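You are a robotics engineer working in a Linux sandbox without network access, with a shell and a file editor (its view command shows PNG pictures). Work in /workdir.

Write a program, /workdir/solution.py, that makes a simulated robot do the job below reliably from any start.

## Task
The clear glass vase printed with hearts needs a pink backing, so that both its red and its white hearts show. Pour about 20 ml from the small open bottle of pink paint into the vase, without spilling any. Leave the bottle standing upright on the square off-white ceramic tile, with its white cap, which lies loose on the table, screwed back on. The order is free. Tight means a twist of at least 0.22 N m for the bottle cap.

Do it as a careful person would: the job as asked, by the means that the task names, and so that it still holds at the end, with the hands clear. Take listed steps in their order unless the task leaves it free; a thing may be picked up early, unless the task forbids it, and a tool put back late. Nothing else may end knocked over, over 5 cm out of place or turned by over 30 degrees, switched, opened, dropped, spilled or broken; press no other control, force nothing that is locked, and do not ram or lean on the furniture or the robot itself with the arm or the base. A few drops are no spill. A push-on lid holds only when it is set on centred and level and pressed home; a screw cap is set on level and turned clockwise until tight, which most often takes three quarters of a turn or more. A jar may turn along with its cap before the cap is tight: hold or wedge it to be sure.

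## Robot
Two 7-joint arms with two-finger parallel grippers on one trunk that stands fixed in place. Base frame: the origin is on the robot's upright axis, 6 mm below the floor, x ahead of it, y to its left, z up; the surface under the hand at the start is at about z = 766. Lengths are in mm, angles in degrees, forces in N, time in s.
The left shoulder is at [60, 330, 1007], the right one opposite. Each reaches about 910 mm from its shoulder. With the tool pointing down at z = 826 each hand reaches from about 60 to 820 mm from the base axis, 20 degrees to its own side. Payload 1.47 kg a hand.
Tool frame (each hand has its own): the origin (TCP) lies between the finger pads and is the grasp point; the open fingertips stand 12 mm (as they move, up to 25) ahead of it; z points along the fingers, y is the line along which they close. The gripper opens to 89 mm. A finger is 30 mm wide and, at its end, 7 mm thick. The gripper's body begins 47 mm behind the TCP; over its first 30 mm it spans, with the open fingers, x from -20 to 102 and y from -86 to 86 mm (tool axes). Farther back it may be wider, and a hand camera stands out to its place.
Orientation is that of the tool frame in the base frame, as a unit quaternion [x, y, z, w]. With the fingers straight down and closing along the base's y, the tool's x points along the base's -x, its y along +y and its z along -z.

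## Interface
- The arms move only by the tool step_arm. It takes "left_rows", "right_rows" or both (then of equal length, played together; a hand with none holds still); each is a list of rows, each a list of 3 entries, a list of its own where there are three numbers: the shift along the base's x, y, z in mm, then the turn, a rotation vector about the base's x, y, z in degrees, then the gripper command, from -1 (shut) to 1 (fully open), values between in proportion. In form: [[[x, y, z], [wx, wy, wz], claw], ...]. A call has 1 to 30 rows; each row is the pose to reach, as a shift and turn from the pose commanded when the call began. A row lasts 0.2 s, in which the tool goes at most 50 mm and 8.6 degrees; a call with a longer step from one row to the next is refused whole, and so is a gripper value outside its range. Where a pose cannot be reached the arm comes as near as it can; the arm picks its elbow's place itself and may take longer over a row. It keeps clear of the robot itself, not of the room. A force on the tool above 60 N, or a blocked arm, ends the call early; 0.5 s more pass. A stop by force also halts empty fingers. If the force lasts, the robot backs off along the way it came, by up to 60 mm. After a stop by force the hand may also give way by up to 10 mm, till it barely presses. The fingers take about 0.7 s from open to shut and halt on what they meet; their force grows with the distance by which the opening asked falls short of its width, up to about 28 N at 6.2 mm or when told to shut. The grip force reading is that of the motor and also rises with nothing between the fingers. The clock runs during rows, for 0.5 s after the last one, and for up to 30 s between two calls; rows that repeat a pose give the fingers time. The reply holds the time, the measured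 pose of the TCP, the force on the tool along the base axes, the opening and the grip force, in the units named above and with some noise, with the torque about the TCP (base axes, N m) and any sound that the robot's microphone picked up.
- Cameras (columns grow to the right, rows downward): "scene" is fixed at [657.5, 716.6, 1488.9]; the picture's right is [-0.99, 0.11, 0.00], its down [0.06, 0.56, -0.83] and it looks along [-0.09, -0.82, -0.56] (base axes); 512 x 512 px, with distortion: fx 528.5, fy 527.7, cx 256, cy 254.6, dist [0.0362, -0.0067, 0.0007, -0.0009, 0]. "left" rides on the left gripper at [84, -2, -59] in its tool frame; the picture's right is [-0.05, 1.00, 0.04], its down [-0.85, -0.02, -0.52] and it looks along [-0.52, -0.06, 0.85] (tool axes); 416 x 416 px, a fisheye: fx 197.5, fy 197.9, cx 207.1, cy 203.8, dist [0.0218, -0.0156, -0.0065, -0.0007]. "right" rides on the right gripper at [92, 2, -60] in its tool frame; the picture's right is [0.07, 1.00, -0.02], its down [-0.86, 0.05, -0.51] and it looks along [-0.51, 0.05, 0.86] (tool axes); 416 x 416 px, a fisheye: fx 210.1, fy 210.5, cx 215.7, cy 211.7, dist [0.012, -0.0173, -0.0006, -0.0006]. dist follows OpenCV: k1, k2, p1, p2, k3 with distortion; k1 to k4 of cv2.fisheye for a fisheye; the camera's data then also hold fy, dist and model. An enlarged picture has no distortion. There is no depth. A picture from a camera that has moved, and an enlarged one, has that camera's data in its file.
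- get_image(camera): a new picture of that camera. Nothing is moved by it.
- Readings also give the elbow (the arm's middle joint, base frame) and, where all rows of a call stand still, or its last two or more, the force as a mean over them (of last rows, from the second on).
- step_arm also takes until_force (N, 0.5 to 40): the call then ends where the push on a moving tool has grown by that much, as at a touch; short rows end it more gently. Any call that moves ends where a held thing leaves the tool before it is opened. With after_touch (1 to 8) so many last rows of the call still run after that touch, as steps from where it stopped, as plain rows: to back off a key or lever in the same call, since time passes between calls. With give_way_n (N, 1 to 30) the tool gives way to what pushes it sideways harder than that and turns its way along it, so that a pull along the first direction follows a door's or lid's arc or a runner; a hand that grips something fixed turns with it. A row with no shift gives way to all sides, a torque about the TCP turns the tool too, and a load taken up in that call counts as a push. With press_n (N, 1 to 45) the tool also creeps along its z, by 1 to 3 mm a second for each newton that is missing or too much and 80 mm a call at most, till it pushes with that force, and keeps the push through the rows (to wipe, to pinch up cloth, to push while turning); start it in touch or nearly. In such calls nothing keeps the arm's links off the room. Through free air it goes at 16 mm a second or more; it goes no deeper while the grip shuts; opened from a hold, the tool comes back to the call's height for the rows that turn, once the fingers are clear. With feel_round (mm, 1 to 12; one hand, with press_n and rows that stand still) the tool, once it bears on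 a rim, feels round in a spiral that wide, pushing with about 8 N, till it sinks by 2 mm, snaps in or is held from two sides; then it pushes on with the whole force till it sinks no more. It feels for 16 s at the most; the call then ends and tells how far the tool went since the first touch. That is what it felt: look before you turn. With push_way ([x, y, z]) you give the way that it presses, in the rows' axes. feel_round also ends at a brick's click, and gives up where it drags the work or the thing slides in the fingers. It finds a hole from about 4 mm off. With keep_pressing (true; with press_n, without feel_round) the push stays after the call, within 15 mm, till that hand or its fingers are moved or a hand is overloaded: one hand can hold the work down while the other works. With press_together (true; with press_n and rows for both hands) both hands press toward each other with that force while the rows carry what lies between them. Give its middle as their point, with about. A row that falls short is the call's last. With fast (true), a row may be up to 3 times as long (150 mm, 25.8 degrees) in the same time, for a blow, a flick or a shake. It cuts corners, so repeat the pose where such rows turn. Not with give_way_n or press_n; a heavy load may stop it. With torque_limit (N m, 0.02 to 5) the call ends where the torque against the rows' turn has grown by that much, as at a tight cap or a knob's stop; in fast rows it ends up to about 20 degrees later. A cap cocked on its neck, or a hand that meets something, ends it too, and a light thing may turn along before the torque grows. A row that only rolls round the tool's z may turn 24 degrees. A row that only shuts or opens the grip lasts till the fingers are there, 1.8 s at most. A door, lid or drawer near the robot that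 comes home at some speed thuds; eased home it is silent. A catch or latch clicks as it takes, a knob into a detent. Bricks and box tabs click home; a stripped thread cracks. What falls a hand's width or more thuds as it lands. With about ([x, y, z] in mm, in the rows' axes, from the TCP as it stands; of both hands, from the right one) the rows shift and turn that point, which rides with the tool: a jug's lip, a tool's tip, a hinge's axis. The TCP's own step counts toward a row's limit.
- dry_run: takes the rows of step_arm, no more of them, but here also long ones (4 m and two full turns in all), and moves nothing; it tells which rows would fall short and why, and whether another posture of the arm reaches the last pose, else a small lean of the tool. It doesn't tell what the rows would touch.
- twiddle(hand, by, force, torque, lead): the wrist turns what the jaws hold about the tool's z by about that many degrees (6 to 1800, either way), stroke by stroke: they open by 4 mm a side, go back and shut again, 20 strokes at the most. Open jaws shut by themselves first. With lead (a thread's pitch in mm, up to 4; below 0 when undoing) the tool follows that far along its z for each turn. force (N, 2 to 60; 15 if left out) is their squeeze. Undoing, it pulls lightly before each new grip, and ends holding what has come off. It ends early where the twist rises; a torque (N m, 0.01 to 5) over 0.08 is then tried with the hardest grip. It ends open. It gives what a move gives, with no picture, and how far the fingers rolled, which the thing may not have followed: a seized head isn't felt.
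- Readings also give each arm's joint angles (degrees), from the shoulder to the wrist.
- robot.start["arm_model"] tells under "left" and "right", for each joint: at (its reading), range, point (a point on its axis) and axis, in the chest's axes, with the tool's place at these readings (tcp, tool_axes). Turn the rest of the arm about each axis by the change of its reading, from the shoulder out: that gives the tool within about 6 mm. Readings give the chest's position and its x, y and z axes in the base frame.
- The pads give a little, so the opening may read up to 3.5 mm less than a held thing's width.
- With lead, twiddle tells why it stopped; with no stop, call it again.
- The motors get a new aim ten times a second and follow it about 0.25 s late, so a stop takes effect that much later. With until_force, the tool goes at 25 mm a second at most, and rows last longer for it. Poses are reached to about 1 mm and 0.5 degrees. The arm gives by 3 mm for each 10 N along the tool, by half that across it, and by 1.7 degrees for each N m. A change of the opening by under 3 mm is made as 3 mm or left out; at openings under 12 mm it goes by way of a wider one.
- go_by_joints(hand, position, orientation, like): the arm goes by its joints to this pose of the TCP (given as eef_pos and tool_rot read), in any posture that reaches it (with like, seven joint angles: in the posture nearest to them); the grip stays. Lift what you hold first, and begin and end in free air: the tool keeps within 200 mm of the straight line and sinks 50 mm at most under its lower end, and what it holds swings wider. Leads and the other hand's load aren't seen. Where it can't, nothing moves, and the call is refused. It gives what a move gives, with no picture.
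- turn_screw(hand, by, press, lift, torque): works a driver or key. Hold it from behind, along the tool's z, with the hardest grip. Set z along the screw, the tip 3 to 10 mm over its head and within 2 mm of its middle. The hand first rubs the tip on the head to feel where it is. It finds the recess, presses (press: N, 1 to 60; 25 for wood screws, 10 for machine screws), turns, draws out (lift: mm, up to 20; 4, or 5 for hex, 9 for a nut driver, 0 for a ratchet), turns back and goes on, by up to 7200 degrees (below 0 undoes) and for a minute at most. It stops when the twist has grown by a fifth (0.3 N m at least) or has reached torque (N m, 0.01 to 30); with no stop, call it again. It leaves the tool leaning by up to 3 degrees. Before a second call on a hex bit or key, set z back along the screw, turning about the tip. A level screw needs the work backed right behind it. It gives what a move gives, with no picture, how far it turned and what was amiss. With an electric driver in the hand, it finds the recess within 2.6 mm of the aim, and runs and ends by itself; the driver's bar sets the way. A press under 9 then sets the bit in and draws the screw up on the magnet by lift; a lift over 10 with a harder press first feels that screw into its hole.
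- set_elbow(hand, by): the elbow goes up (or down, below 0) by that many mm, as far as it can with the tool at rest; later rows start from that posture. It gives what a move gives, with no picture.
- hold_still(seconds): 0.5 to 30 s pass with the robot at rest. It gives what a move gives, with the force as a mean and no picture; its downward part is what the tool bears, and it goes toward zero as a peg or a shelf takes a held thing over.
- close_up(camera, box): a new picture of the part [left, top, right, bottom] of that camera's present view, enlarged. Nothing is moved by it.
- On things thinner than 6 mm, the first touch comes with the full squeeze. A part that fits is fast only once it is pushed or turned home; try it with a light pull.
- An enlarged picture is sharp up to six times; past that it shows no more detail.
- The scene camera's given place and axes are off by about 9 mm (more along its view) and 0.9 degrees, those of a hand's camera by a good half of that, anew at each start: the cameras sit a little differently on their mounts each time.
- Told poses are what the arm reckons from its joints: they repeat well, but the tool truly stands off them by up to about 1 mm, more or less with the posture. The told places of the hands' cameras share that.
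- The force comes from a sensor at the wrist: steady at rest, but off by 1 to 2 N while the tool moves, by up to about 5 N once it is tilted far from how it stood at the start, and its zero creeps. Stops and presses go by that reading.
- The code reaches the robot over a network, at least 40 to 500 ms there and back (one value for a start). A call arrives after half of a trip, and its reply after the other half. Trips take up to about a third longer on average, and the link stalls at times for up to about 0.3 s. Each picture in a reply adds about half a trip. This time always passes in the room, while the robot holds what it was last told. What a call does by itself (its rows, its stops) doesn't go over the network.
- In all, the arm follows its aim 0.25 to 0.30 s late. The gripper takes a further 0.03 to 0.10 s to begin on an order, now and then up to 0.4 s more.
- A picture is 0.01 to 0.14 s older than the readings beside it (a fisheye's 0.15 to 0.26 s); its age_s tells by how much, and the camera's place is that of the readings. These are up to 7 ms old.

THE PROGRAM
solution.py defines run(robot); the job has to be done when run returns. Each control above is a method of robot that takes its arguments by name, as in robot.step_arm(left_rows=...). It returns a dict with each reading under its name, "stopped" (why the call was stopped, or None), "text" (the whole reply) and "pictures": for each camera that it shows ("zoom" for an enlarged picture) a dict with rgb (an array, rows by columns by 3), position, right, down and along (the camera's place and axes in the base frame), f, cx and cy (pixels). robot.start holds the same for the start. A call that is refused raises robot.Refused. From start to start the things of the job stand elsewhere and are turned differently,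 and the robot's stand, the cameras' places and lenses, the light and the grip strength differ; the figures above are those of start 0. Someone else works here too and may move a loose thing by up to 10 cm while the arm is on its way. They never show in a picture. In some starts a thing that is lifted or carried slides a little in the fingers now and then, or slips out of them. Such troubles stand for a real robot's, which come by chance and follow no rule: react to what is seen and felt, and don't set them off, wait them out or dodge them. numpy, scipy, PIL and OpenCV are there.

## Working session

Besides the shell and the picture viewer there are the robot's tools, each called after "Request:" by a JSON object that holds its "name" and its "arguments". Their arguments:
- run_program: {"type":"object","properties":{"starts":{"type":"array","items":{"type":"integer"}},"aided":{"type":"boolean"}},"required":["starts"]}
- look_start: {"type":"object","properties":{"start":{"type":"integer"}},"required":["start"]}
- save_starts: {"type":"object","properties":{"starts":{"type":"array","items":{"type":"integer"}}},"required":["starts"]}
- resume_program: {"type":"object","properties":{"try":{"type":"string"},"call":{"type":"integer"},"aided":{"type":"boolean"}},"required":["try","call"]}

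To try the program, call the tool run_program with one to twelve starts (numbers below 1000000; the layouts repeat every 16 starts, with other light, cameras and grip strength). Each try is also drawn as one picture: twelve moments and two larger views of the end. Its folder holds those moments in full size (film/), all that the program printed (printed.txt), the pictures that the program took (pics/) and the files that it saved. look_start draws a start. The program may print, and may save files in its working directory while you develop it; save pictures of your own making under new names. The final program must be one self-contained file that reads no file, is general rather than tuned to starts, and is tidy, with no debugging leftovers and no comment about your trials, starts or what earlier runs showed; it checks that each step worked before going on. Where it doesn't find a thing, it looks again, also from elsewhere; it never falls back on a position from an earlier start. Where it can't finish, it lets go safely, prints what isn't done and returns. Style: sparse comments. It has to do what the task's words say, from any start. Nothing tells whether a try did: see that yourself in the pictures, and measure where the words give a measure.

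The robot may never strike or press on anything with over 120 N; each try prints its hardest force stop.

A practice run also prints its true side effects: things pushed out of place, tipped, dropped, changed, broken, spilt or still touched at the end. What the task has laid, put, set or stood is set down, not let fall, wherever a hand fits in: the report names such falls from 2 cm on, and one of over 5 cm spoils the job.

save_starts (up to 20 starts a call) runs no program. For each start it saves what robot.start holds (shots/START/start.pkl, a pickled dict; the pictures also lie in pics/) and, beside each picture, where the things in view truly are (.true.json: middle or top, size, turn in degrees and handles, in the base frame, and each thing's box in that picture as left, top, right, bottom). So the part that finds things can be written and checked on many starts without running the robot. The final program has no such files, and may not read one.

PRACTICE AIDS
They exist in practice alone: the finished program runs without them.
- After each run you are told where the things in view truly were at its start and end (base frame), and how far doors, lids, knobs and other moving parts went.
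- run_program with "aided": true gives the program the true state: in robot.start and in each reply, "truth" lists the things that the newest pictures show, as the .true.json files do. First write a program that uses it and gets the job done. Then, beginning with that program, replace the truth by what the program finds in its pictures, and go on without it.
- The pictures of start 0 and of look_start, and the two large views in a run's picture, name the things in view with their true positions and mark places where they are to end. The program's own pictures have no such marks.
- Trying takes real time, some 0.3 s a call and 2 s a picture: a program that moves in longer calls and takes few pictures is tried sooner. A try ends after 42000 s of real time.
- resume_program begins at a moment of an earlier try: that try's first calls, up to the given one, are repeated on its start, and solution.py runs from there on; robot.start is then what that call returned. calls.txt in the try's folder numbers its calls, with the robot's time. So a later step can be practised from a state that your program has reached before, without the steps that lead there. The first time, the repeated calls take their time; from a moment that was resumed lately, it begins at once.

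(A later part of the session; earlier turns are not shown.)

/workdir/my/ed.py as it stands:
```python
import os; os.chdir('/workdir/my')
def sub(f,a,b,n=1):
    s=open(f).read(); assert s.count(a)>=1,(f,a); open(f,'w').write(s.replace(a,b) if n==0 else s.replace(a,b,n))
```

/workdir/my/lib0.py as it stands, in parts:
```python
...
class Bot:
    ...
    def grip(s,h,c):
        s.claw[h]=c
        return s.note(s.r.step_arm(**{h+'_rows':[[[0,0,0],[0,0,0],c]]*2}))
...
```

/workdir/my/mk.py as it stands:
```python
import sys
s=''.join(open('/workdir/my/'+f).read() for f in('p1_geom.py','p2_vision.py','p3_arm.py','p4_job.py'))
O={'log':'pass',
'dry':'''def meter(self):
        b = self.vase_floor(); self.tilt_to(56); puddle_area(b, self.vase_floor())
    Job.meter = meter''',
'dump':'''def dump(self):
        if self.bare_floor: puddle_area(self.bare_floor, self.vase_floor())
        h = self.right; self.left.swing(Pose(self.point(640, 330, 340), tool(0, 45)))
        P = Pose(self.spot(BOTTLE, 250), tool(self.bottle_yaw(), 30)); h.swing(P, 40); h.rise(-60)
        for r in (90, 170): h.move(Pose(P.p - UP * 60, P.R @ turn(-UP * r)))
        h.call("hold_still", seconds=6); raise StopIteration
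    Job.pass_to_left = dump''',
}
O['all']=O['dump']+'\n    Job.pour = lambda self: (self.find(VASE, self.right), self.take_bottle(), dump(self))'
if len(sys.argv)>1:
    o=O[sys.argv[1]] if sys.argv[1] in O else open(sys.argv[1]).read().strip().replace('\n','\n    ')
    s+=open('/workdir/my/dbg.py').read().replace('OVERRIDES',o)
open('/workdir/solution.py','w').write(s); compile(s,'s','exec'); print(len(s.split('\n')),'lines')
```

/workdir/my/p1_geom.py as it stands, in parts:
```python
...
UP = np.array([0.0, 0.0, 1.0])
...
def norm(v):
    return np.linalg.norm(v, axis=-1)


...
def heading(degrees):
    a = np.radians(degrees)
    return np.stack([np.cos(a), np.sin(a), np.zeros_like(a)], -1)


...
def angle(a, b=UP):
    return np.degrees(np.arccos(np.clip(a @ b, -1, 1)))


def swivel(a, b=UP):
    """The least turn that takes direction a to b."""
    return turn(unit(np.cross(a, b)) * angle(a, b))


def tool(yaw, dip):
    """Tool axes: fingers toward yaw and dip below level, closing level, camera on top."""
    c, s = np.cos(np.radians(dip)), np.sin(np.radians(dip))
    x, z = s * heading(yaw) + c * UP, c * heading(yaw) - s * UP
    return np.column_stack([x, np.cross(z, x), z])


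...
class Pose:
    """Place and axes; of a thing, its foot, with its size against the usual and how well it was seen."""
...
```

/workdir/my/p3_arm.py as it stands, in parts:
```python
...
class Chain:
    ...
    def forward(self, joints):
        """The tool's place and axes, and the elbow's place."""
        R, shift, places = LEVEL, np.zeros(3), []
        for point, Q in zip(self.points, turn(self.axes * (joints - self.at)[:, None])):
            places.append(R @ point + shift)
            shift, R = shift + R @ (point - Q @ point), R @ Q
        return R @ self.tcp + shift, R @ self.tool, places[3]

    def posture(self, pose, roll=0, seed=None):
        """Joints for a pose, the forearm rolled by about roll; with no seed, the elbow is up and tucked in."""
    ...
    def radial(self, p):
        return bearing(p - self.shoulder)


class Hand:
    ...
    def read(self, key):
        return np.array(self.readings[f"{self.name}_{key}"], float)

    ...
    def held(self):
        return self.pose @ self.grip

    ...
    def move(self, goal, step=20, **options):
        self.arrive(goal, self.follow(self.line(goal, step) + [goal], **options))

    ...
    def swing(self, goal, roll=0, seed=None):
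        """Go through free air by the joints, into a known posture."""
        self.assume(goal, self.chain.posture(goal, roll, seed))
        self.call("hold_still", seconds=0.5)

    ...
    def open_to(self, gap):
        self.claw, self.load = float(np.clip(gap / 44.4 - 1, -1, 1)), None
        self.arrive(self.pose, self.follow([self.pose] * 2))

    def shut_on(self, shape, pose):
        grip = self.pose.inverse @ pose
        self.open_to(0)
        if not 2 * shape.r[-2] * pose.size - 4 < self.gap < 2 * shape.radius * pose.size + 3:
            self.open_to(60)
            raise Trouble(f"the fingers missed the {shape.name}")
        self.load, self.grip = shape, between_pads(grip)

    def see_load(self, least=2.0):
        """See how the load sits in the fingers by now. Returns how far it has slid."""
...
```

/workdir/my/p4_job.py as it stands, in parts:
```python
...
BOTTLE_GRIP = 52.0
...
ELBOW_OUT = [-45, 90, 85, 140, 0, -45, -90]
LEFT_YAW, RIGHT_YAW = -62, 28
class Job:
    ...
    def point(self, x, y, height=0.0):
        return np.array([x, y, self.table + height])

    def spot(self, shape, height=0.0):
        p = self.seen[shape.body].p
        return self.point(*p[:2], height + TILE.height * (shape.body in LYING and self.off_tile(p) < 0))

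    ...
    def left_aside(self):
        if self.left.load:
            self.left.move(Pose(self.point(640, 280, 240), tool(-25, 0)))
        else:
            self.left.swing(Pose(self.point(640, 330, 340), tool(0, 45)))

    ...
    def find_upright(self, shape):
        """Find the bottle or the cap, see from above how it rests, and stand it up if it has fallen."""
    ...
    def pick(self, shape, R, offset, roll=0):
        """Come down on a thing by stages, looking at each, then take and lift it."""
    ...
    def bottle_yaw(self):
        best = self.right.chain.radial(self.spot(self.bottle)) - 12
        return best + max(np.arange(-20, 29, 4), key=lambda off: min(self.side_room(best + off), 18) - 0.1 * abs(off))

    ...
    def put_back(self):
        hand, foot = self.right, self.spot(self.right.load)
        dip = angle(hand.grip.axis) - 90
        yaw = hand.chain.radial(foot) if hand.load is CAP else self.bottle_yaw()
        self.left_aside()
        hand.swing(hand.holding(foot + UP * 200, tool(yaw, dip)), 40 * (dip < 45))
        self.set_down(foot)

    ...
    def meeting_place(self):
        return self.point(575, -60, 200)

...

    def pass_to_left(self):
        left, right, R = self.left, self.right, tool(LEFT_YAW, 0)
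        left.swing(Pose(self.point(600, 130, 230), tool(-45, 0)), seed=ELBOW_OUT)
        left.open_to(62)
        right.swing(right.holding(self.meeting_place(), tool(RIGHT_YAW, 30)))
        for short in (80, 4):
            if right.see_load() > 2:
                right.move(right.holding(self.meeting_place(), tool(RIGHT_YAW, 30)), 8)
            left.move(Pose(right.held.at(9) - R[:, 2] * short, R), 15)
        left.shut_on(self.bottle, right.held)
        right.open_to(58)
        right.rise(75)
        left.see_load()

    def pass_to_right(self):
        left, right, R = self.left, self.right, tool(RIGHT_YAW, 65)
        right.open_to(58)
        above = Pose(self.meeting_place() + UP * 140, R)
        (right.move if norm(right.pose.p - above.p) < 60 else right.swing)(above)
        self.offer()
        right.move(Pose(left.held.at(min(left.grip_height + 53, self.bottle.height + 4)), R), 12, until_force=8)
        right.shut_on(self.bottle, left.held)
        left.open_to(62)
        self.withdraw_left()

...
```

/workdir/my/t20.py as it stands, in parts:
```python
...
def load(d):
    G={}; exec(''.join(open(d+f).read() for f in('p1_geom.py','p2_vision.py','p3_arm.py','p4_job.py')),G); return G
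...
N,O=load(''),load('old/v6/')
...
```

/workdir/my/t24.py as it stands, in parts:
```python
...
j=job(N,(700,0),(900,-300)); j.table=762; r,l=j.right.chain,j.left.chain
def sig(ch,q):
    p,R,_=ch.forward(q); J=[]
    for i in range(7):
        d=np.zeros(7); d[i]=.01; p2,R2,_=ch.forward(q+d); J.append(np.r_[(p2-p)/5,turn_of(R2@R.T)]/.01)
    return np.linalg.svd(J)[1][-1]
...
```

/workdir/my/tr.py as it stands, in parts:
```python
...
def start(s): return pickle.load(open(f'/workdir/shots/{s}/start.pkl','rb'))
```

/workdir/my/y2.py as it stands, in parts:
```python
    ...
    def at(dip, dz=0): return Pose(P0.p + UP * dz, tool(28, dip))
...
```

```bash
cd /workdir/my && cat p3_arm.py && cat t24.py
```

```text
# ---------------------------------------------------------------- arms

class Chain:
    """Kinematics of one arm."""

    def __init__(self, model, chest):
        self.at = np.array(model["at"])
        self.range = np.array(model["range"]).T
        self.points = np.array(model["point"]) + chest
        self.axes = unit(model["axis"])
        self.tcp = np.array(model["tcp"]) + chest
        self.tool = np.array(model["tool_axes"]).T
        self.shoulder = self.points[0]

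    def forward(self, joints):
        """The tool's place and axes, and the elbow's place."""
        R, shift, places = LEVEL, np.zeros(3), []
        for point, Q in zip(self.points, turn(self.axes * (joints - self.at)[:, None])):
            places.append(R @ point + shift)
            shift, R = shift + R @ (point - Q @ point), R @ Q
        return R @ self.tcp + shift, R @ self.tool, places[3]

    def posture(self, pose, roll=0, seed=None):
        """Joints for a pose, the forearm rolled by about roll; with no seed, the elbow is up and tucked in."""
        def error(joints):
            p, R, elbow = self.forward(joints)
            out = 0 if seed else max(abs(elbow[1]) - abs(self.shoulder[1]) - 10, 0)
            return np.r_[p - pose.p, 5 * turn_of(R @ pose.R.T), 0.03 * (joints[4] - roll), 0.01 * joints[2], 0.1 * out]

        start = seed or [self.axes[0, 2] * self.radial(pose.p), 25, 0, 110, roll, 10, 0]
        return least_squares(error, start, bounds=tuple(self.range), max_nfev=60).x

    def reaches(self, pose):
        farther = Pose(pose.p + heading(self.radial(pose.p)) * 8, pose.R)
        p, R, _ = self.forward(self.posture(farther))
        return norm(p - farther.p) < 1 and norm(turn_of(R @ pose.R.T)) < 0.2

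    def radial(self, p):
        return bearing(p - self.shoulder)


class Hand:
    def __init__(self, robot, name, readings):
        self.robot, self.name, self.readings = robot, name, readings
        self.chain = Chain(robot.start["arm_model"][name], np.array(readings["chest position"]))
        self.eye = Eye(robot, name, lambda: self.pose)
        self.claw = 1.0
        self.load = self.grip = None

    def read(self, key):
        return np.array(self.readings[f"{self.name}_{key}"], float)

    @property
    def pose(self):
        return Pose(self.read("eef_pos"), Rotation.from_quat(self.read("tool_rot")).as_matrix())

    @property
    def gap(self):
        return float(self.read("finger_gap"))

    @property
    def held(self):
        return self.pose @ self.grip

    @property
    def grip_height(self):
        return self.grip.inverse.p[2]

    def call(self, control, **arguments):
        """Returns why the call was stopped, or ''."""
        try:
            reply = getattr(self.robot, control)(**arguments)
        except self.robot.Refused as refusal:
            raise NoWay(f"a move of the {self.name} arm was refused: {refusal}")
        self.readings.update(reply)
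        if self.load and self.gap < 8:
            name, self.load = self.load.name, None
            raise Trouble(f"the {name} slipped out of the {self.name} hand")
        return reply["stopped"] or ""

    def follow(self, poses, **options):
        """Go through the poses, one a row."""
        start = self.pose
        for i in range(0, len(poses), 28):
            part = poses[i:i + 28]
            rows = [[(to.p - start.p).tolist(), turn_of(to.R @ start.R.T).tolist(), self.claw] for to in part]
            stopped = self.call("step_arm", **{self.name + "_rows": rows}, **options)
            if stopped:
                return stopped
            start = part[-1]
        return ""

    def line(self, goal, step):
        start = self.pose
        twist = turn_of(goal.R @ start.R.T)
        n = int(max(norm(goal.p - start.p) / step, norm(twist) / 6)) + 1
        return [Pose(start.p + (goal.p - start.p) * t, turn(twist * t) @ start.R) for t in np.arange(1, n + 1) / n]

    def arrive(self, goal, stopped):
        if stopped or norm(self.pose.p - goal.p) > 8:
            raise Trouble(f"the {self.name} arm stopped short: {stopped or 'out of reach'}")

    def move(self, goal, step=20, **options):
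        self.arrive(goal, self.follow(self.line(goal, step) + [goal], **options))

    def rise(self, height, step=20):
        self.move(Pose(UP * height) @ self.pose, step)

    def touch_down(self, depth):
        return bool(self.follow(self.line(Pose(-UP * depth) @ self.pose, 2), until_force=4))

    def swing(self, goal, roll=0, seed=None):
        """Go through free air by the joints, into a known posture."""
        self.assume(goal, self.chain.posture(goal, roll, seed))
        self.call("hold_still", seconds=0.5)

    def assume(self, goal, joints, splits=2):
        """Take up these joint angles; where the way is refused, in two halves."""
        way = dict(position=goal.p.tolist(), orientation=Rotation.from_matrix(goal.R).as_quat().tolist())
        try:
            self.arrive(goal, self.call("go_by_joints", hand=self.name, like=joints.tolist(), **way))
        except NoWay:
            if not splits or norm(self.chain.forward(joints)[0] - goal.p) > 10:
                raise
            between = (self.read("joint angles") + joints) / 2
            halfway = Pose((self.pose.p + goal.p) / 2, self.chain.forward(between)[1])
            self.assume(halfway, self.chain.posture(halfway, between[4], list(between)), splits - 1)
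            self.assume(goal, joints, splits - 1)

    def open_to(self, gap):
        self.claw, self.load = float(np.clip(gap / 44.4 - 1, -1, 1)), None
        self.arrive(self.pose, self.follow([self.pose] * 2))

    def shut_on(self, shape, pose):
        grip = self.pose.inverse @ pose
        self.open_to(0)
        if not 2 * shape.r[-2] * pose.size - 4 < self.gap < 2 * shape.radius * pose.size + 3:
            self.open_to(60)
            raise Trouble(f"the fingers missed the {shape.name}")
        self.load, self.grip = shape, between_pads(grip)

    def see_load(self, least=2.0):
        """See how the load sits in the fingers by now. Returns how far it has slid."""
        shape, before = self.load, self.held
        for sag, doubt, attempts in ((0, 6, 1), (14, 22, 6)):
            guess = Pose(-UP * sag * before.axis[2] ** 2) @ before
            guess = self.pose @ between_pads(self.pose.inverse @ guess)
            view = self.eye.look_at([guess.at(10), before.at(shape.height - 10)], shape.radius + 6 + doubt / 2)
            pose = fit(shape, [view or self.eye.look()], guess, [doubt, 3, 1.3 * doubt], [3, doubt], attempts=attempts)
            grip = between_pads(self.pose.inverse @ pose)
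            slid = max(norm(grip.at(h) - self.grip.at(h)) for h in (shape.height / 2, shape.height))
            if pose.match > 0.83 and slid < 4:
                break
        if pose.match < 0.6:
            raise Trouble(f"the {shape.name} is not seen in the {self.name} hand")
        if slid > least:
            self.grip = grip
        return slid

    def holding(self, foot, R):
        """The pose, with axes near R, that holds the load upright with its foot there."""
        R = swivel(R @ self.grip.axis) @ R
        return Pose(foot - R @ self.grip.p, R)


def between_pads(grip):
    """Shut pads centre a round thing and line it up."""
    return replace(grip, p=grip.p * [1, 0, 1], R=turn([0, bearing(grip.axis[[2, 0]]), 0]))
from t20 import *
globals().update({k:N[k] for k in 'Pose tool heading UP turn turn_of norm ELBOW_OUT'.split()})
j=job(N,(700,0),(900,-300)); j.table=762; r,l=j.right.chain,j.left.chain
def sig(ch,q):
    p,R,_=ch.forward(q); J=[]
    for i in range(7):
        d=np.zeros(7); d[i]=.01; p2,R2,_=ch.forward(q+d); J.append(np.r_[(p2-p)/5,turn_of(R2@R.T)]/.01)
    return np.linalg.svd(J)[1][-1]
def S(ch,P,roll=0,seed=None):
    q=ch.posture(P,roll,seed); return '%3d(%3d,%3d)%s'%(sig(ch,q)*1000,q[1],q[5],'!' if norm(ch.forward(q)[0]-P.p)>1 else ' ')
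for m in ((575,-60),(620,5),(640,0),(660,0)):
    M=j.point(*m,200); print(m)
    for h in (35,52,70,127): print('  hand-over h',h,*[S(r,Pose(M+UP*h,tool(28,d))) for d in (15,22,30,35,40,45,50,65)])
    print('  cap',*[S(r,Pose(M+UP*h,tool(28,90))) for h in (95,115,150,165)],' back',*[S(r,Pose(M+UP*h,tool(28,65))) for h in (62,140)])
    print('  left',*[S(l,Pose(M+UP*9-heading(-62.)*s,tool(-62,d)),0,ELBOW_OUT) for s in (80,0) for d in (-10,0,10)], l.posture(Pose(M+UP*9,tool(-62,0)),0,ELBOW_OUT))
at=lambda d,h:j.point(60,-330,h)+heading(20.)*d
D=(410,465,520,545,580,620,670,720,780)
print(D)
for name,yaw,dip,roll,hs in (('pick',-12,30,40,(52,122,222,252)),('pick0',0,30,40,(222,252)),('put40',-12,42,40,(252,)),('put45',-12,45,0,(260,)),('cap45',0,45,0,(226,)),('cap56',0,56,0,(226,)),('cap',0,90,0,(29,229)),('tile',0,65,0,(90,138,172,262)),('tile55',0,55,0,(138,172,262)),('pour',-12,30,40,(215,235))):
    for h in hs: print(name.ljust(6),'%3d'%h,*[S(r,Pose(at(d,h),tool(20+yaw,dip)),roll) for d in D])
print('look      ',*[S(r,j.lookout(j.right,at(d,0))) for d in D])
print('pourfar',*[S(r,Pose(at(d,225),tool(8,np.interp(d,[860,885],[30,15]))),40) for d in (800,840,860,875,890,900)])
print('left',S(l,Pose(j.point(640,330,340),tool(0,45))),S(l,j.outward(j.left,j.point(700,160,340),45)),*[S(l,j.outward(j.left,j.point(60,330,215)+heading(-20.)*d,50,-15)) for d in (480,520,560,600,650,750)])
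```

```bash
cd /workdir/my && python mk.py && md5sum ../solution.py && cat p1_geom.py && cat dbg.py && cat t20.py | head -30 && cat x4.py x5.py y2.py
```

```text
1130 lines
253976e2e4c312e1a5235f0ee4b9e0a6  ../solution.py
"""Pour 20 ml of pink paint into the vase, cap the bottle and stand it on the tile."""
from contextlib import suppress
from dataclasses import dataclass, field, replace
from functools import cached_property
from itertools import product

import cv2
import numpy as np
from scipy.optimize import least_squares
from scipy.spatial.transform import Rotation

UP = np.array([0.0, 0.0, 1.0])
LEVEL = np.eye(3)


class Trouble(Exception):
    """A step did not work."""


class NoWay(Trouble):
    """The robot refused a move."""


class Hopeless(Trouble):
    """A step did not work, and trying it again would not help."""


# ---------------------------------------------------------------- geometry

def norm(v):
    return np.linalg.norm(v, axis=-1)


def unit(v):
    v = np.asarray(v, float)
    return v / (norm(v)[..., None] + 1e-12)


def turn(degrees):
    return Rotation.from_rotvec(np.radians(degrees)).as_matrix()


def turn_of(matrix):
    return np.degrees(Rotation.from_matrix(matrix).as_rotvec())


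def heading(degrees):
    a = np.radians(degrees)
    return np.stack([np.cos(a), np.sin(a), np.zeros_like(a)], -1)


def bearing(v):
    return np.degrees(np.arctan2(v[1], v[0]))


def angle(a, b=UP):
    return np.degrees(np.arccos(np.clip(a @ b, -1, 1)))


def swivel(a, b=UP):
    """The least turn that takes direction a to b."""
    return turn(unit(np.cross(a, b)) * angle(a, b))


def tool(yaw, dip):
    """Tool axes: fingers toward yaw and dip below level, closing level, camera on top."""
    c, s = np.cos(np.radians(dip)), np.sin(np.radians(dip))
    x, z = s * heading(yaw) + c * UP, c * heading(yaw) - s * UP
    return np.column_stack([x, np.cross(z, x), z])


@dataclass
class Pose:
    """Place and axes; of a thing, its foot, with its size against the usual and how well it was seen."""
    p: np.ndarray = field(default_factory=lambda: np.zeros(3))
    R: np.ndarray = field(default_factory=lambda: LEVEL)
    size: float = 1.0
    match: float = 0.0

    def __matmul__(self, other):
        return replace(other, p=self.p + self.R @ other.p, R=self.R @ other.R)

    @property
    def inverse(self):
        return Pose(-self.R.T @ self.p, self.R.T)

    @property
    def axis(self):
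        return self.R[:, 2]

    def at(self, height):
        return self.p + self.axis * height * self.size


# ---- development harness
import pickle, time, traceback
_run = run
def run(robot):
    np.set_printoptions(precision=1, suppress=True, linewidth=170)
    t0 = time.time(); T = {}; log = []; lines = []; st = {'n': 0, 'clock': 0}
    N = {BOTTLE: 'paint bottle', CAPPED: 'paint bottle', VASE: 'heart print vase', CAP: 'bottle cap', TILE: 'ceramic tile'}
    def say(*a, loud=False):
        lines.append('%3d %5.1f ' % (st['n'], st['clock']) + ' '.join(map(str, a)))
        if loud: print(lines[-1])
    class Spy:
        Refused, start = robot.Refused, robot.start
        def __getattr__(self, name):
            def call(**k):
                st['n'] += 1
                try: r = getattr(robot, name)(**k)
                except robot.Refused: st['n'] -= 1; say('REFUSED', name, k.get('hand'), np.array(k.get('position')), loud=True); raise
                k.get('feel_round') and say('FEEL', r.get('the right tool went since the first touch'), loud=True); st['clock'] = r.get('clock', st['clock'])
                if name in ('get_image', 'close_up'):
                    T.clear(); st['pic'] = list(r['pictures'].values())[0]
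                    for t in r.get('truth') or []:
                        if not (t['name'] in ('bottle cap', 'paint bottle') and t['centre'][0] > 940): T[t['name']] = t
                if r.get('stopped'): say('STOP', name, r['stopped'][:90], r.get('right_eef_pos'), r.get('right_finger_gap'), r.get('left_finger_gap'))
                if 'leant' in r.get('text', ''): say('LEANT', [l for l in r['text'].split('\n') if 'leant' in l], loud=True)
                if name == 'twiddle': say('twiddle', {k: v for k, v in r.items() if 'roll' in k}, r['right_eef_pos'], loud=True)
                if name == 'go_by_joints' and abs(np.subtract(r[k['hand'] + '_joint angles'], k['like'])).max() > 25: say('POSTURE', r[k['hand'] + '_joint angles'], np.array(k['like']), loud=True)
                if 'right_elbow' in r and r['right_elbow'][1] < -350 and st['clock'] > 60: say('ELBOW', r['right_elbow'])
                return r
            return call
    G = globals(); _fit, _pud = fit, puddle_area
    def fit2(shape, views, guess, *a, **k):
        f = _fit(shape, views, guess, *a, **k); t = T.get(N.get(shape)); e = ''
        if t: e = f.at(t['size'][2] / 2) - t['centre'], t['tilt']
        say('fit', shape.name, traceback.extract_stack()[-3].name, traceback.extract_stack()[-2].name, f.p, 'tilt %.1f size %.3f match %.2f' % (angle(f.axis), f.size, f.match), 'err', *e)
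        log.append(dict(n=st['n'], kind=shape.name, pics=[(v.lens, v.pose.p, v.pose.R, v.white) for v in views], guess=vars(guess).copy(), pose=vars(f).copy(), args=(a, k), truth=t))
        return f
    def pud2(bare, now):
        a = _pud(bare, now); j = st['job']; t = T.get('paint bottle'); v = j.left.eye.view(st['pic']); vase = j.seen[VASE]
        say('puddle %.1f kept %.1f tilt %.1f' % (a, j.kept or 0, angle(j.right.held.axis)), np.array(j.fills), loud=a > 0)
        log.append(dict(n=st['n'], kind='puddle', pics=[(v.lens, v.pose.p, v.pose.R, v.white)], pose=vars(vase).copy(), area=a, kept=j.kept, bare=bare, now=now, tilt=angle(j.right.held.axis), clock=st['clock']))
        return a
    G['fit'], G['puddle_area'] = fit2, pud2
    def wrap(cls, name):
        f = getattr(cls, name)
        def g(self, *a, **k):
            if cls is Job: st['job'] = self; say('>', name)
            before = getattr(self, 'grip', None)
            r = f(self, *a, **k)
            if name == 'see_load' and r > 2 and self.grip is not before: say('SLID', self.name, self.load.name, self.grip.at(self.load.height) - before.at(self.load.height), '%.1f' % angle(self.grip.axis, before.axis), loud=r > 5.5)
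            if name == 'level': say('table %.1f size %.3f' % (self.table, self.bottle_size), T.get('paint bottle', {}).get('foot_top_z'))
            return r
        setattr(cls, name, g)
    OVERRIDES
    for n in ('survey', 'take_bottle', 'pour', 'pass_to_left', 'bring_cap', 'close_bottle', 'pass_to_right', 'stand_on_tile', 'set_down', 'put_back', 'back_off', 'level', 'find', 'pick', 'seat_cap', 'screw_cap', 'offer', 'tip_up', 'move_clear', 'find_upright'): wrap(Job, n)
    wrap(Hand, 'see_load')
    try: _run(Spy())
    except StopIteration: pass
    except Exception: traceback.print_exc()
    print('real', round(time.time() - t0), 'clock', st['clock'], 'calls', st['n'])
    open('log.txt', 'w').write('\n'.join(lines) + '\n'); pickle.dump(log, open('fits.pkl', 'wb'))
import pickle,json,glob,time
def load(d):
    G={}; exec(''.join(open(d+f).read() for f in('p1_geom.py','p2_vision.py','p3_arm.py','p4_job.py')),G); return G
import numpy as np
np.set_printoptions(precision=0,suppress=True,linewidth=170)
N,O=load(''),load('old/v6/')
class R: start=pickle.load(open('/workdir/shots/1/start.pkl','rb'))
def job(G,b,v):
    j=G['Job'](R); j.table=756; j.seen={G['BOTTLE']:G['Pose'](j.point(*b)),G['VASE']:G['Pose'](j.point(*v))}; return j
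L=[]
for s in range(16):
    T=json.load(open(glob.glob(f'/workdir/shots/{s}/pics/*scene*.true.json')[0])); T=T if isinstance(T,list) else T.get('things',T)
    D={t['name']:np.array(t['centre'][:2]) for t in T if not (t['name'] in ('bottle cap','paint bottle') and t['centre'][0]>940)}
    L.append((D['paint bottle'],D['heart print vase']))
if __name__=='__main__':
  for s,(b,v) in enumerate(L):
    n,o=job(N,b,v),job(O,b,v); print(s,b,v,'old %.0f %.0f new %.0f %.0f'%(o.bottle_yaw(),o.room(o.bottle_yaw()),n.bottle_yaw(),n.side_room(n.bottle_yaw())))
  for b in ((720,-83),(794,-160),(600,-230)):
    for d in (70,97):
      for a in range(0,360,45):
        v=np.array(b)+N['heading'](float(a+7))[:2]*d; n=job(N,b,v); r=n.side_room(n.bottle_yaw()); t=time.time(); x=''
        if r<8:
            Rr,off=n.steep_grasp(N['BOTTLE'],np.r_[b-v,0]); p=n.spot(N['BOTTLE'])+off; ch=n.right.chain; j=ch.posture(N['Pose'](p+[0,0,170],Rr))
            x='yaw %4.0f dip %3.0f room %3.0f'%(N['bearing'](np.cross([0,0,1],Rr[:,1])),np.degrees(np.arctan2(-Rr[2,2],Rr[2,0])),n.room(p,Rr)),j,ch.forward(j)[2],'%.1fs'%(time.time()-t)
        print(b,d,a+7,'side %.0f'%r,*x)
Job.pour = lambda self: None
_pick, _sot = Job.pick, Job.stand_on_tile
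drops = {'cap': 1, 'bottle': 1}
def pick(self, shape, R, offset, roll=0):
    _pick(self, shape, R, offset, roll); h = self.right
    if shape is CAP and abs(R[2, 2]) > 0.99 and drops['cap']:
        drops['cap'] -= 1
        self.seen[CAP] = Pose(self.spot(TILE)); self.put_back(); raise Trouble('test: cap put on the tile')
Job.pick = pick
def sot(self):
    if drops['bottle'] and self.bottle is CAPPED:
        drops['bottle'] -= 1; self.bottle_into(self.right); h = self.right
        self.left_aside(); P = Pose(self.point(700, -120, 300), tool(18, 0)); h.swing(P, 0)
        for r in (80, 160): h.move(Pose(P.p, P.R @ turn(-UP * r)))
        print('tilt', angle(h.held.axis))
        for _ in range(3): h.call('hold_still', seconds=30)
        for r in (80, 0): h.move(Pose(P.p, P.R @ turn(-UP * r)))
    _sot(self)
Job.stand_on_tile = sot
forced = {'bottle': abs(robot.start['right_eef_pos'][0] - 336.3) > 0.05, 'cap': True}
def meter(self): self.tilt_to(56)
if forced['bottle']: Job.meter = meter
_take, _pick = Job.take_bottle, Job.pick
def take(self):
    if forced['bottle']:
        forced['bottle'] = False; self.find_upright(self.bottle); self.spy(VASE, [self.right.eye])
        self.move_clear(self.bottle, self.spot(self.bottle) - self.spot(VASE))
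    _take(self)
Job.take_bottle = take
def pick(self, shape, R, offset, roll=0):
    print('pick', shape.name, int(bearing(np.cross(UP, R[:, 1]))), int(np.degrees(np.arctan2(-R[2, 2], R[2, 0]))))
    _pick(self, shape, R, offset, roll); h = self.right
    if shape is CAP and forced['cap'] and 'first' in forced:
        forced['cap'] = False; P = forced['first']; self.left_aside()
        h.swing(Pose(P + UP * 200, tool(h.chain.radial(P), 66)), 0); h.move(Pose(P + UP * 50, tool(h.chain.radial(P), 78)), 10); self.let_go(40)
        raise Trouble('test: cap put far away')
    if shape is BOTTLE and self.distance(BOTTLE) > 700 and self.side_room(self.bottle_yaw()) > 34: forced.setdefault('first', self.spot(BOTTLE))
Job.pick = pick
def run(robot):
    np.set_printoptions(precision=1, suppress=True, linewidth=170)
    job = Job(robot); job.table = 762; h = job.right; h.claw = -1.0; P0 = h.pose; j0 = h.read('joint angles')
    def watch(tag, P, n=4):
        d = []
        for _ in range(n): h.call('hold_still', seconds=0.7); d.append(norm(h.pose.p - P.p))
        print(tag, np.array(d), h.read('joint angles'), h.gap); return max(d) > 8
    def at(dip, dz=0): return Pose(P0.p + UP * dz, tool(28, dip))
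    def go(P): h.follow(h.line(P, 8) + [P])
    for dip in (30, 34, 37, 39, 40, 41, 43, 46):
        h.swing(at(30, -3)); go(at(dip))
        if watch('dip %d' % dip, at(dip)):
            go(at(25, -30)); watch(' rows away', at(25, -30))
    for _ in range(2):
        h.swing(at(30, -3)); h.assume(P0, j0)
        if watch('same joints', P0): go(at(25, -30)); watch(' rows away', at(25, -30))
        go(P0)
        if watch('same rows', P0): go(at(25, -30)); watch(' rows away', at(25, -30))
```

```bash
cd /workdir/my && python t24.py 2>&1 | tail -70; ls /workdir; ls /workdir/runs 2>/dev/null | tail -20
```

```text
(575, -60)
  hand-over h 35 295( 14,-53)  221(  9,-40)  125(  4,-26)   61(  2,-16)    8(  0, -7)   72(  0,  1)  140(  0,  9)  338(  4, 34) 
  hand-over h 52 274( 11,-50)  198(  6,-37)  100(  1,-22)   36(  0,-13)   30( -1, -4)   96( -1,  3)  162( -1, 12)  357(  3, 37) 
  hand-over h 70 252(  8,-47)  173(  3,-34)   76(  0,-19)   20( -2,-10)   58( -3, -1)  122( -3,  7)  187( -2, 15)  376(  2, 40) 
  hand-over h 127 180(  0,-36)  102( -4,-23)   50( -7, -9)   87( -7,  0)  143( -7,  8)  202( -7, 16)  261( -6, 24)  383(  0, 49) 
  cap 271( 21, 84)  251( 22, 88)  206( 24, 95)  180( 26, 98)   back 368(  2, 38)  377(  0, 51) 
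  left 411(115,-22)  406( 95,-27)  412( 74,-26)  416(117,-24)  405( 95,-29)  407( 73,-28)  [-38.  96.  87. 129.  -4. -29. -93.]
(620, 5)
  hand-over h 35 290( 24,-46)  220( 19,-35)  140( 15,-21)  103( 14,-12)   99( 13, -4)  136( 12,  4)  194( 12, 13)  368( 17, 38) 
  hand-over h 52 271( 21,-44)  199( 17,-32)  119( 13,-18)   88( 12,-10)   99( 11, -1)  146( 11,  7)  207( 11, 15)  362( 16, 41) 
  hand-over h 70 251( 19,-41)  177( 15,-30)   98( 11,-16)   77( 10, -7)  104(  9,  1)  159(  9,  9)  222( 10, 18)  354( 16, 44) 
  hand-over h 127 182( 11,-33)  105(  9,-21)   56(  6, -7)   88(  5,  1)  148(  5, 10)  213(  6, 18)  279(  7, 27)  321( 15, 53) 
  cap  24( 50,102)    0( 50,105)!   0( 48,106)!   0( 47,106)!  back 357( 16, 42)  312( 15, 55) 
  left 452(110, -9)  448( 94,-12)  451( 77,-12)  447(112,-12)  435( 95,-17)  436( 77,-16)  [-47.  95.  87. 126.  -3. -17. -93.]
(640, 0)
  hand-over h 35 289( 25,-45)  219( 21,-34)  142( 17,-20)  111( 16,-11)  114( 15, -3)  153( 14,  5)  210( 15, 14)  357( 20, 39) 
  hand-over h 52 270( 23,-43)  199( 19,-31)  123( 15,-18)   98( 14, -9)  114( 13,  0)  161( 13,  7)  222( 14, 16)  349( 19, 42) 
  hand-over h 70 250( 20,-40)  177( 16,-29)  103( 13,-15)   88( 12, -6)  119( 12,  1)  173( 12, 10)  237( 12, 19)  340( 19, 45) 
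  hand-over h 127 183( 13,-32)  107( 10,-20)   63(  8, -6)  101(  7,  2)  160(  8, 10)  224(  8, 19)  290( 10, 27)  304( 18, 54) 
  cap   0( 53,102)!   0( 51,103)!   0( 48,104)!   0( 47,104)!  back 344( 19, 44)  294( 18, 56) 
  left 459(110, -7)  454( 94,-11)  456( 78,-11)  448(112,-10)  437( 95,-14)  438( 77,-14)  [-45.  95.  88. 122.  -2. -15. -93.]
(660, 0)
  hand-over h 35 286( 27,-43)  219( 23,-32)  148( 20,-19)  125( 18,-10)  134( 17, -2)  174( 17,  6)  231( 18, 15)  339( 23, 41) 
  hand-over h 52 268( 25,-41)  199( 21,-30)  131( 18,-16)  114( 17, -8)  135( 16,  0)  182( 16,  9)  242( 17, 17)  330( 23, 44) 
  hand-over h 70 249( 23,-39)  179( 19,-27)  114( 16,-14)  107( 15, -5)  140( 14,  3)  193( 15, 11)  256( 16, 20)  320( 22, 46) 
  hand-over h 127 184( 16,-31)  113( 13,-19)   82( 11, -5)  119( 11,  2)  177( 11, 11)  241( 12, 20)  307( 13, 29)  281( 22, 56) 
  cap   0( 53,100)!   0( 52,101)!   0( 49,102)!   0( 48,102)!  back 325( 22, 45)  269( 22, 58) 
  left 462(110, -5)  460( 94, -9)  461( 78, -8)  450(111, -8)  440( 95,-12)  441( 78,-11)  [-43.  95.  88. 117.  -2. -12. -94.]
(410, 465, 520, 545, 580, 620, 670, 720, 780)
pick    52 299( 34,-79)  340( 34,-72)  356( 37,-65)  354( 38,-62)  345( 40,-58)  326( 43,-53)  290( 47,-46)  243( 52,-39)  172( 60,-26) 
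pick   122 241( 10,-62)  276( 14,-57)  283( 20,-53)  281( 22,-51)  272( 26,-48)  256( 30,-44)  227( 36,-38)  190( 42,-30)  162( 52,-18) 
pick   222 148(-26,-26)  150( -9,-34)  153(  0,-34)  148(  3,-33)  139(  9,-30)  129( 15,-26)  125( 23,-21)  140( 32,-14)  179( 43, -5) 
pick   252 179(-36,-15)  131(-21,-21)  122( -4,-29)  121(  0,-29)  106(  5,-26)  100( 14,-20)  117( 22,-15)  147( 31, -9)  195( 42, -1) 
pick0  222 167(-27,-28)  156(-14,-31)  110( -6,-31)  145(  0,-30)  148( 12,-30)  176( 18,-29)  156( 23,-25)  137( 29,-19)  140( 37,-10) 
pick0  252 158(-34,-19)  151(-20,-23)  115( -9,-24)   97( -6,-24)   94(  8,-24)  119( 12,-23)  111( 18,-19)  111( 25,-14)  143( 35, -5) 
put40  252 286(-43, 10)  234(-30,  4)  212(-22,  2)  144(  7,-30)  240( 20,  4)  221( 21,  5)  234( 26,  8)  270( 33, 12)  303( 44, 19) 
put45  260 334(-40, 13)  251(-27,  8)  183(-17,  7)  160(-14,  6)  101( -7,  8)  147( 11,  8)  200( 16, 11)  258( 24, 15)  312( 36, 21) 
cap45  226 228(-35,  5)  168(-21,  0)   93(-10, -1)   67( -5, -1)   60(  0,  0)   92(  7,  1)  152( 16,  4)  218( 24,  8)  303( 36, 15) 
cap56  226 347(-33, 22)  267(-20, 18)  214( -9, 17)  205( -4, 17)  208(  1, 18)  232(  8, 20)  284( 17, 23)  350( 27, 27)  269( 40, 35) 
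cap     29 344(  7, 31)  391( 15, 34)  418( 23, 39)  401( 27, 41)  373( 33, 45)  331( 40, 50)  254( 51, 58)   77( 69, 73)    0( 77, 73)!
cap    229 458(-12, 66)  423( -1, 66)  381(  8, 68)  357( 13, 70)  319( 20, 73)  259( 30, 77)  124( 46, 88)    0( 60, 93)!   0( 61, 86)!
tile    90 123( -9,  4)  100(  0,  5)  141(  8,  7)  169( 12,  9)  211( 17, 12)  262( 23, 15)  330( 31, 20)  351( 40, 26)  244( 54, 36) 
tile   138 248(-18, 15)  195( -7, 14)  194(  1, 16)  209(  6, 17)  239( 11, 19)  284( 18, 22)  349( 27, 26)  337( 36, 32)  226( 50, 42) 
tile   172 321(-24, 23)  260(-12, 21)  243( -1, 22)  249(  2, 22)  270(  8, 24)  308( 15, 27)  368( 24, 31)  325( 34, 36)  207( 49, 47) 
tile   262 450(-31, 41)  401(-19, 38)  367( -8, 37)  362( -4, 37)  367(  2, 38)  385(  9, 40)  341( 19, 44)  276( 30, 49)  103( 51, 63) 
tile55 138 157(-19, -1)   77( -8, -2)   54(  1,  0)   75(  5,  0)  114( 10,  2)  164( 17,  4)  228( 25,  9)  296( 33, 14)  319( 45, 22) 
tile55 172 233(-26,  7)  152(-13,  5)  109( -3,  5)  111(  0,  6)  134(  6,  7)  176( 13, 10)  238( 21, 13)  307( 30, 18)  306( 42, 26) 
tile55 262 393(-37, 28)  316(-24, 23)  259(-12, 21)  245( -7, 21)  241( -1, 22)  256(  5, 23)  299( 15, 26)  347( 24, 31)  254( 39, 39) 
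pour   215 147(-23,-30)  160( -8,-36)  160(  0,-35)  156(  4,-34)  148( 10,-31)  138( 16,-28)  130( 24,-22)  140( 32,-15)  176( 44, -6) 
pour   235 159(-31,-21)  128(-15,-28)  140( -2,-32)  136(  1,-31)  124(  7,-28)  113( 14,-24)  119( 22,-18)  142( 31,-12)  186( 43, -4) 
look       454(-19, 80)  445(-16, 79)  422(-11, 71)  420(-10, 63)  419( -9, 52)  370( -7, 39)  233( -1, 21)  194(  6, 15)  242( 15, 18) 
pourfar 196( 47, -2)  223( 57,  5)  219( 62,  9)  169( 68,  0)  126( 76, -3)   92( 81,  1) 
left 220( -8, 18)  234(  7, 21)  181(-16, 12)  150( -9, 10)  154( -1, 13)  149(  9, 10)  217( 18, 12)  323( 34, 21) 
my
pics
runs
shots
solution.py
start0
032_start209
032_start4
032_start9
033_start209
034_start220
034_start221
034_start222
034_start223
034_start224
034_start225
034_start226
034_start227
034_start228
034_start229
034_start230
034_start234
035_start234
036_start12
037_start234
038_start234
```

```bash
cd /workdir/my && cat > t25.py <<'EOF'
import re
exec(open('t24.py').read().split('for m in')[0])
print(r.range, N['VASE'].height)
TL=[]
for s in range(16):
    T=json.load(open(glob.glob(f'/workdir/shots/{s}/pics/*scene*.true.json')[0])); T=T if isinstance(T,list) else T.get('things',T)
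    t=[np.array(t['centre'][:2]) for t in T if t['name']=='ceramic tile'][0]; TL.append(t); print((int(norm(t-[60,-330])),int(r.radial(np.r_[t,0]))),end=' ')
print()
def F(P,roll):
    q=r.posture(P,roll); return '%3d[%4d%4d%4d%4d e%4d]'%(sig(r,q)*1000,q[1],q[2],q[4],q[5],r.forward(q)[2][1])
for rad in (10.,30.):
  for yaw,roll in ((0,0),(-12,0),(-12,-40),(12,0),(12,40)):
    print('rad',rad,'yaw',yaw,'roll',roll)
    for dip in (55,65,75):
      for h in (70,140,262):
        print('  ',dip,'%3d'%h,*[F(Pose(j.point(60,-330,h)+heading(rad)*d,tool(rad+yaw,dip)),roll) for d in (430,480,530,600)])
  break
EOF
python t25.py
```

```text
[[-175. -116. -175.   -3. -175.  -95. -175.]
 [ 175.  118.  175.  181.  175.  178.  175.]] 146.0
(685, 41) (560, 30) (638, 20) (657, 35) (695, 45) (636, 19) (573, 33) (591, 40) (635, 30) (647, 44) (548, 35) (669, 18) (697, 25) (644, 40) (572, 28) (716, 15) 
rad 10.0 yaw 0 roll 0
   55  70  93[   1   0   0 -19 e-319]  92[   7   0   0 -16 e-313] 113[  14   0   0 -12 e-308] 167[  23   0   0  -6 e-301]
   55 140 131[ -15   0   0  -1 e-334]  66[  -5   0   0  -1 e-326]  63[   2   0   0   0 e-318] 139[  13   0   0   3 e-308]
   55 262 366[ -31   3   3  25 e-340] 298[ -20   0   0  22 e-339] 253[ -10   0   0  21 e-330] 246[   2   0   0  23 e-318]
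   65  70  55[  -2   0   0   0 e-322]  86[   5   0   0   2 e-315] 145[  13   0   0   5 e-309] 233[  23   0   0  10 e-301]
   65 140 227[ -14   0   0  15 e-334] 193[  -5   0   0  15 e-325] 202[   3   0   0  17 e-317] 262[  15   0   0  20 e-307]
   65 262 438[ -27   1   1  39 e-339] 390[ -16   0   0  37 e-335] 364[  -6   0   0  37 e-327] 376[   6   0   0  39 e-315]
   75  70 201[  -1   0   0  16 e-321] 227[   6   0   0  18 e-314] 274[  14   0   0  22 e-308] 358[  25   0   0  27 e-299]
   75 140 335[ -11   0   0  30 e-331] 322[  -2   0   0  31 e-322] 340[   6   0   0  33 e-315] 398[  18   0   0  37 e-305]
   75 262 463[ -20   0   0  52 e-339] 438[ -10   0   0  52 e-330] 410[  -1   0   0  52 e-321] 357[  12   0   0  55 e-310]
rad 10.0 yaw -12 roll 0
   55  70  94[   0  22-116   3 e-329] 109[   8  20-104   5 e-340] 150[  17 -36   1 -10 e-252] 195[  25 -24   0  -4 e-249]
   55 140 153[ -18  32  -1   0 e-287] 107[ -10  58  -3   0 e-278] 109[   9 -73   0   1 e-269] 171[  16 -33  -2   5 e-264]
   55 262 371[ -32  14  -1  26 e-313] 303[ -21  19  -2  24 e-303] 249[ -11  28  -5  23 e-301] 257[   2 -14 -15  25 e-313]
   65  70  64[  -6  71  -3   1 e-289] 101[   8 -46  -3   3 e-283] 162[  14 -25  -1   6 e-277] 247[  23 -15  -1  12 e-270]
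   65 140 228[ -15  19  -2  16 e-308] 185[  -5  27  -9  16 e-311] 208[   3 -20 -12  18 e-310] 270[  15 -17  -2  22 e-283]
   65 262 433[ -27  10  -1  40 e-322] 384[ -16  13  -2  38 e-316] 363[  -6  12  -6  38 e-319] 361[   6 -11  -6  40 e-307]
   75  70 206[  -1   5  -9  17 e-321] 229[   7 -14  -4  19 e-305] 279[  14 -10  -1  22 e-293] 362[  25  -6   0  28 e-284]
   75 140 334[ -11   9  -2  31 e-321] 327[  -1   3  -6  31 e-321] 341[   6  -8  -4  33 e-309] 386[  18  -7  -1  38 e-292]
   75 262 458[ -20   6  -1  53 e-328] 433[ -10   6  -2  52 e-324] 409[   0   0  -4  53 e-320] 354[  12  -5  -2  56 e-302]
rad 10.0 yaw -12 roll -40
   55  70  92[   0  14-116   3 e-328] 109[   8  20-104   5 e-340] 129[  19 -46 -39 -10 e-252] 135[  24 -20 -40  -2 e-273]
   55 140 109[ -15  10 -40   2 e-318]  84[  -6  20 -45   3 e-317] 110[   3  -9 -46   5 e-320] 156[  14   1 -39   9 e-315]
   55 262 367[ -31   4 -12  27 e-340] 305[ -20   0 -18  25 e-340] 269[ -10 -11 -22  25 e-340] 259[   2  20 -19  26 e-321]
   65  70  84[  -1   2 -42   4 e-325] 110[   6   4 -38   6 e-323] 157[  13  11 -38   9 e-327] 235[  24  15 -38  16 e-334]
   65 140 234[ -14  -5 -20  17 e-340] 205[  -5 -30 -24  18 e-340] 191[   4  38 -23  19 e-332] 283[  17  25 -28  25 e-340]
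   65 262 442[ -26   2  -7  40 e-340] 394[ -16  -2 -10  39 e-340] 338[  -7 -23 -13  39 e-340] 292[   9  43 -18  42 e-340]
   75  70 205[  -1 -15 -11  17 e-323] 213[   8  34 -21  21 e-340] 282[  16  24 -22  24 e-340] 366[  27  21 -24  31 e-340]
   75 140 337[ -11  -9  -9  31 e-340] 309[  -2 -20  -7  32 e-325] 293[   8  39 -15  34 e-340] 381[  20  25 -19  39 e-340]
   75 262 462[ -20   0  -4  53 e-340] 422[ -10 -10  -7  52 e-340] 403[   0  -7  -4  53 e-321] 316[  14  34 -14  57 e-340]
rad 10.0 yaw 12 roll 0
   55  70  94[   0 -22 116   3 e-310] 126[   9 -36 104   7 e-275]  34[  18  38  83  -6 e-342] 174[  25  23  20  -4 e-342]
   55 140 108[ -15  -4  46   3 e-342]  77[  -6 -31  38   2 e-342]  88[   5  63  27   2 e-341] 161[  15  26  12   5 e-340]
   55 262 365[ -31   1  18  28 e-340] 305[ -20  -1  16  25 e-340] 262[ -10 -10  13  24 e-340] 257[   2  14  15  25 e-323]
   65  70  46[  -4 -61  21   1 e-341] 101[   7  41  11   3 e-340] 161[  14  24   3   6 e-340] 247[  23  15   1  12 e-332]
   65 140 230[ -14  -5  13  17 e-340] 185[  -5 -27   9  16 e-339] 208[   3  20  12  18 e-324] 270[  15  17   2  22 e-331]
   65 262 441[ -26   0   9  40 e-340] 395[ -16  -3   7  39 e-340] 363[  -6 -12   6  38 e-334] 361[   6  11   6  40 e-323]
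   75  70 206[  -1  -5   9  17 e-322] 229[   7  14   4  19 e-324] 279[  14  10   1  22 e-322] 362[  25   6   0  28 e-315]
   75 140 335[ -11  -8   3  31 e-339] 327[  -1  -3   6  31 e-323] 341[   6   8   4  33 e-320] 386[  18   7   1  38 e-317]
   75 262 462[ -20  -1   3  53 e-339] 433[ -10  -6   2  52 e-336] 409[   0   0   4  53 e-322] 354[  12   5   2  56 e-317]
rad 10.0 yaw 12 roll 40
   55  70  92[   0 -14 116   3 e-311] 115[   8 -26 104   6 e-283]  34[  18  37  84  -6 e-341] 135[  24  20  40  -2 e-328]
   55 140 108[ -15  -2  48   4 e-340]  84[  -5 -20  45   3 e-334] 110[   3   9  46   5 e-316] 156[  14  -1  39   9 e-302]
   55 262 368[ -33  20  37  33 e-283] 317[ -22  25  36  29 e-287] 268[ -12  34  31  27 e-294] 259[   2 -20  19  26 e-314]
   65  70  84[  -1  -2  42   4 e-318] 110[   6  -4  38   6 e-307] 157[  13 -11  38   9 e-290] 236[  24 -15  38  16 e-267]
   65 140 247[ -16  28  34  20 e-295] 202[  -6  37  26  18 e-306] 191[   4 -38  23  19 e-302] 292[  18 -34  34  26 e-261]
   65 262 413[ -32  34  35  48 e-241] 350[ -23  44  33  45 e-248] 244[ -16  65  31  44 e-253] 238[  14 -64  27  44 e-260]
   75  70 205[  -1  15  11  17 e-320] 203[  12 -53  32  23 e-263] 295[  19 -40  34  27 e-246] 375[  30 -34  35  34 e-229]
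   75 140 287[ -18  55  32  36 e-252] 309[  -2  20   7  32 e-319] 248[  17 -67  31  38 e-240] 359[  26 -47  33  43 e-227]
   75 262 391[ -31  46  32  61 e-215] 301[ -20  56  26  57 e-244] 403[   0   7   4  53 e-322] 267[  24 -64  30  62 e-226]
```

```bash
cd /workdir/my && cat > e7.py <<'EOF'
from ed import sub
s=open('p4_job.py').read()
a=s[s.index('    def pass_to_left(self):'):s.index('    def pass_to_right(self):')]
b='''    def pass_to_left(self):
        """The right arm is singular here at a dip of about 40, so it keeps off that, and the left hand leans to suit."""
        left, right = self.left, self.right
        left.swing(Pose(self.point(600, 130, 230), tool(-45, 0)), seed=ELBOW_OUT)
        left.open_to(62)
        R = tool(RIGHT_YAW, 25 if right.upright_dip < 45 else max(right.upright_dip, 55))
        right.swing(Pose(self.meeting_place() - R @ right.grip.p, R))
        for short in (80, 4):
            right.see_load()
            R = swivel(UP, right.held.axis) @ tool(LEFT_YAW, 0)
            left.move(Pose(right.held.at(9) - R[:, 2] * short, R), 15)
        left.shut_on(self.bottle, right.held)
        right.open_to(58)
        right.move(Pose(left.held.axis * 75) @ right.pose)
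        left.see_load()

'''
sub('p4_job.py',a,b)
sub('p4_job.py','''        hand, foot = self.right, self.spot(self.right.load)
        dip = angle(hand.grip.axis) - 90
''','''        hand, foot, dip = self.right, self.spot(self.right.load), self.right.upright_dip
''')
sub('p3_arm.py','''    def call(self, control''','''    @property
    def upright_dip(self):
        return angle(self.grip.axis) - 90

    def call(self, control''')
EOF
python e7.py && python mk.py log && cat ../runs/034_start234/calls.txt | sed -n 116,132p | cut -c1-200; awk '{ if (length($0)>120) print FILENAME": "FNR": "length($0) }' p?_*.py
```

```text
1197 lines
116 191.1 s step_arm
117 194.0 s hold_still
118 198.1 s step_arm
119 202.0 s go_by_joints
120 203.4 s hold_still
121 204.9 s step_arm
122 207.1 s go_by_joints
123 208.5 s hold_still
124 208.8 s close_up
125 209.7 s close_up
126 213.4 s step_arm
127 216.5 s step_arm
128 216.8 s close_up
129 217.7 s close_up
130 221.5 s step_arm
131 223.4 s step_arm
132 225.6 s step_arm
p4_job.py: 315: 121
```

```bash
cd /workdir/my && python - <<'EOF'
from ed import sub
sub('p4_job.py','The right arm is singular here at a dip of about 40, so it keeps off that, and the left hand leans to suit.','The right hand keeps off a dip of 40, where its arm is singular; the left one leans as the bottle does.')
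EOF
cat > x6.py <<'EOF'
DIP = [30, 40, 44, 18, 50, 38][int(abs(robot.start['right_eef_pos'][0]) * 10) % 6]
def pour(self):
    self.left_aside(); self.find_upright(self.bottle); yaw = self.bottle_yaw(); print('DIP', DIP)
    self.pick(self.bottle, tool(yaw, DIP), UP * BOTTLE_GRIP - heading(yaw) * 3, 40)
Job.pour = pour
EOF
python mk.py x6.py; python - <<'EOF'
import pickle
for s in range(16):
    x=pickle.load(open(f'/workdir/shots/{s}/start.pkl','rb'))['right_eef_pos'][0]; print(s,[30, 40, 44, 18, 50, 38][int(abs(x)*10)%6],end='; ')
EOF
```

```text
1201 lines
0 18; 1 44; 2 18; 3 50; 4 40; 5 30; 6 30; 7 38; 8 18; 9 50; 10 18; 11 40; 12 18; 13 38; 14 50; 15 50; 
```

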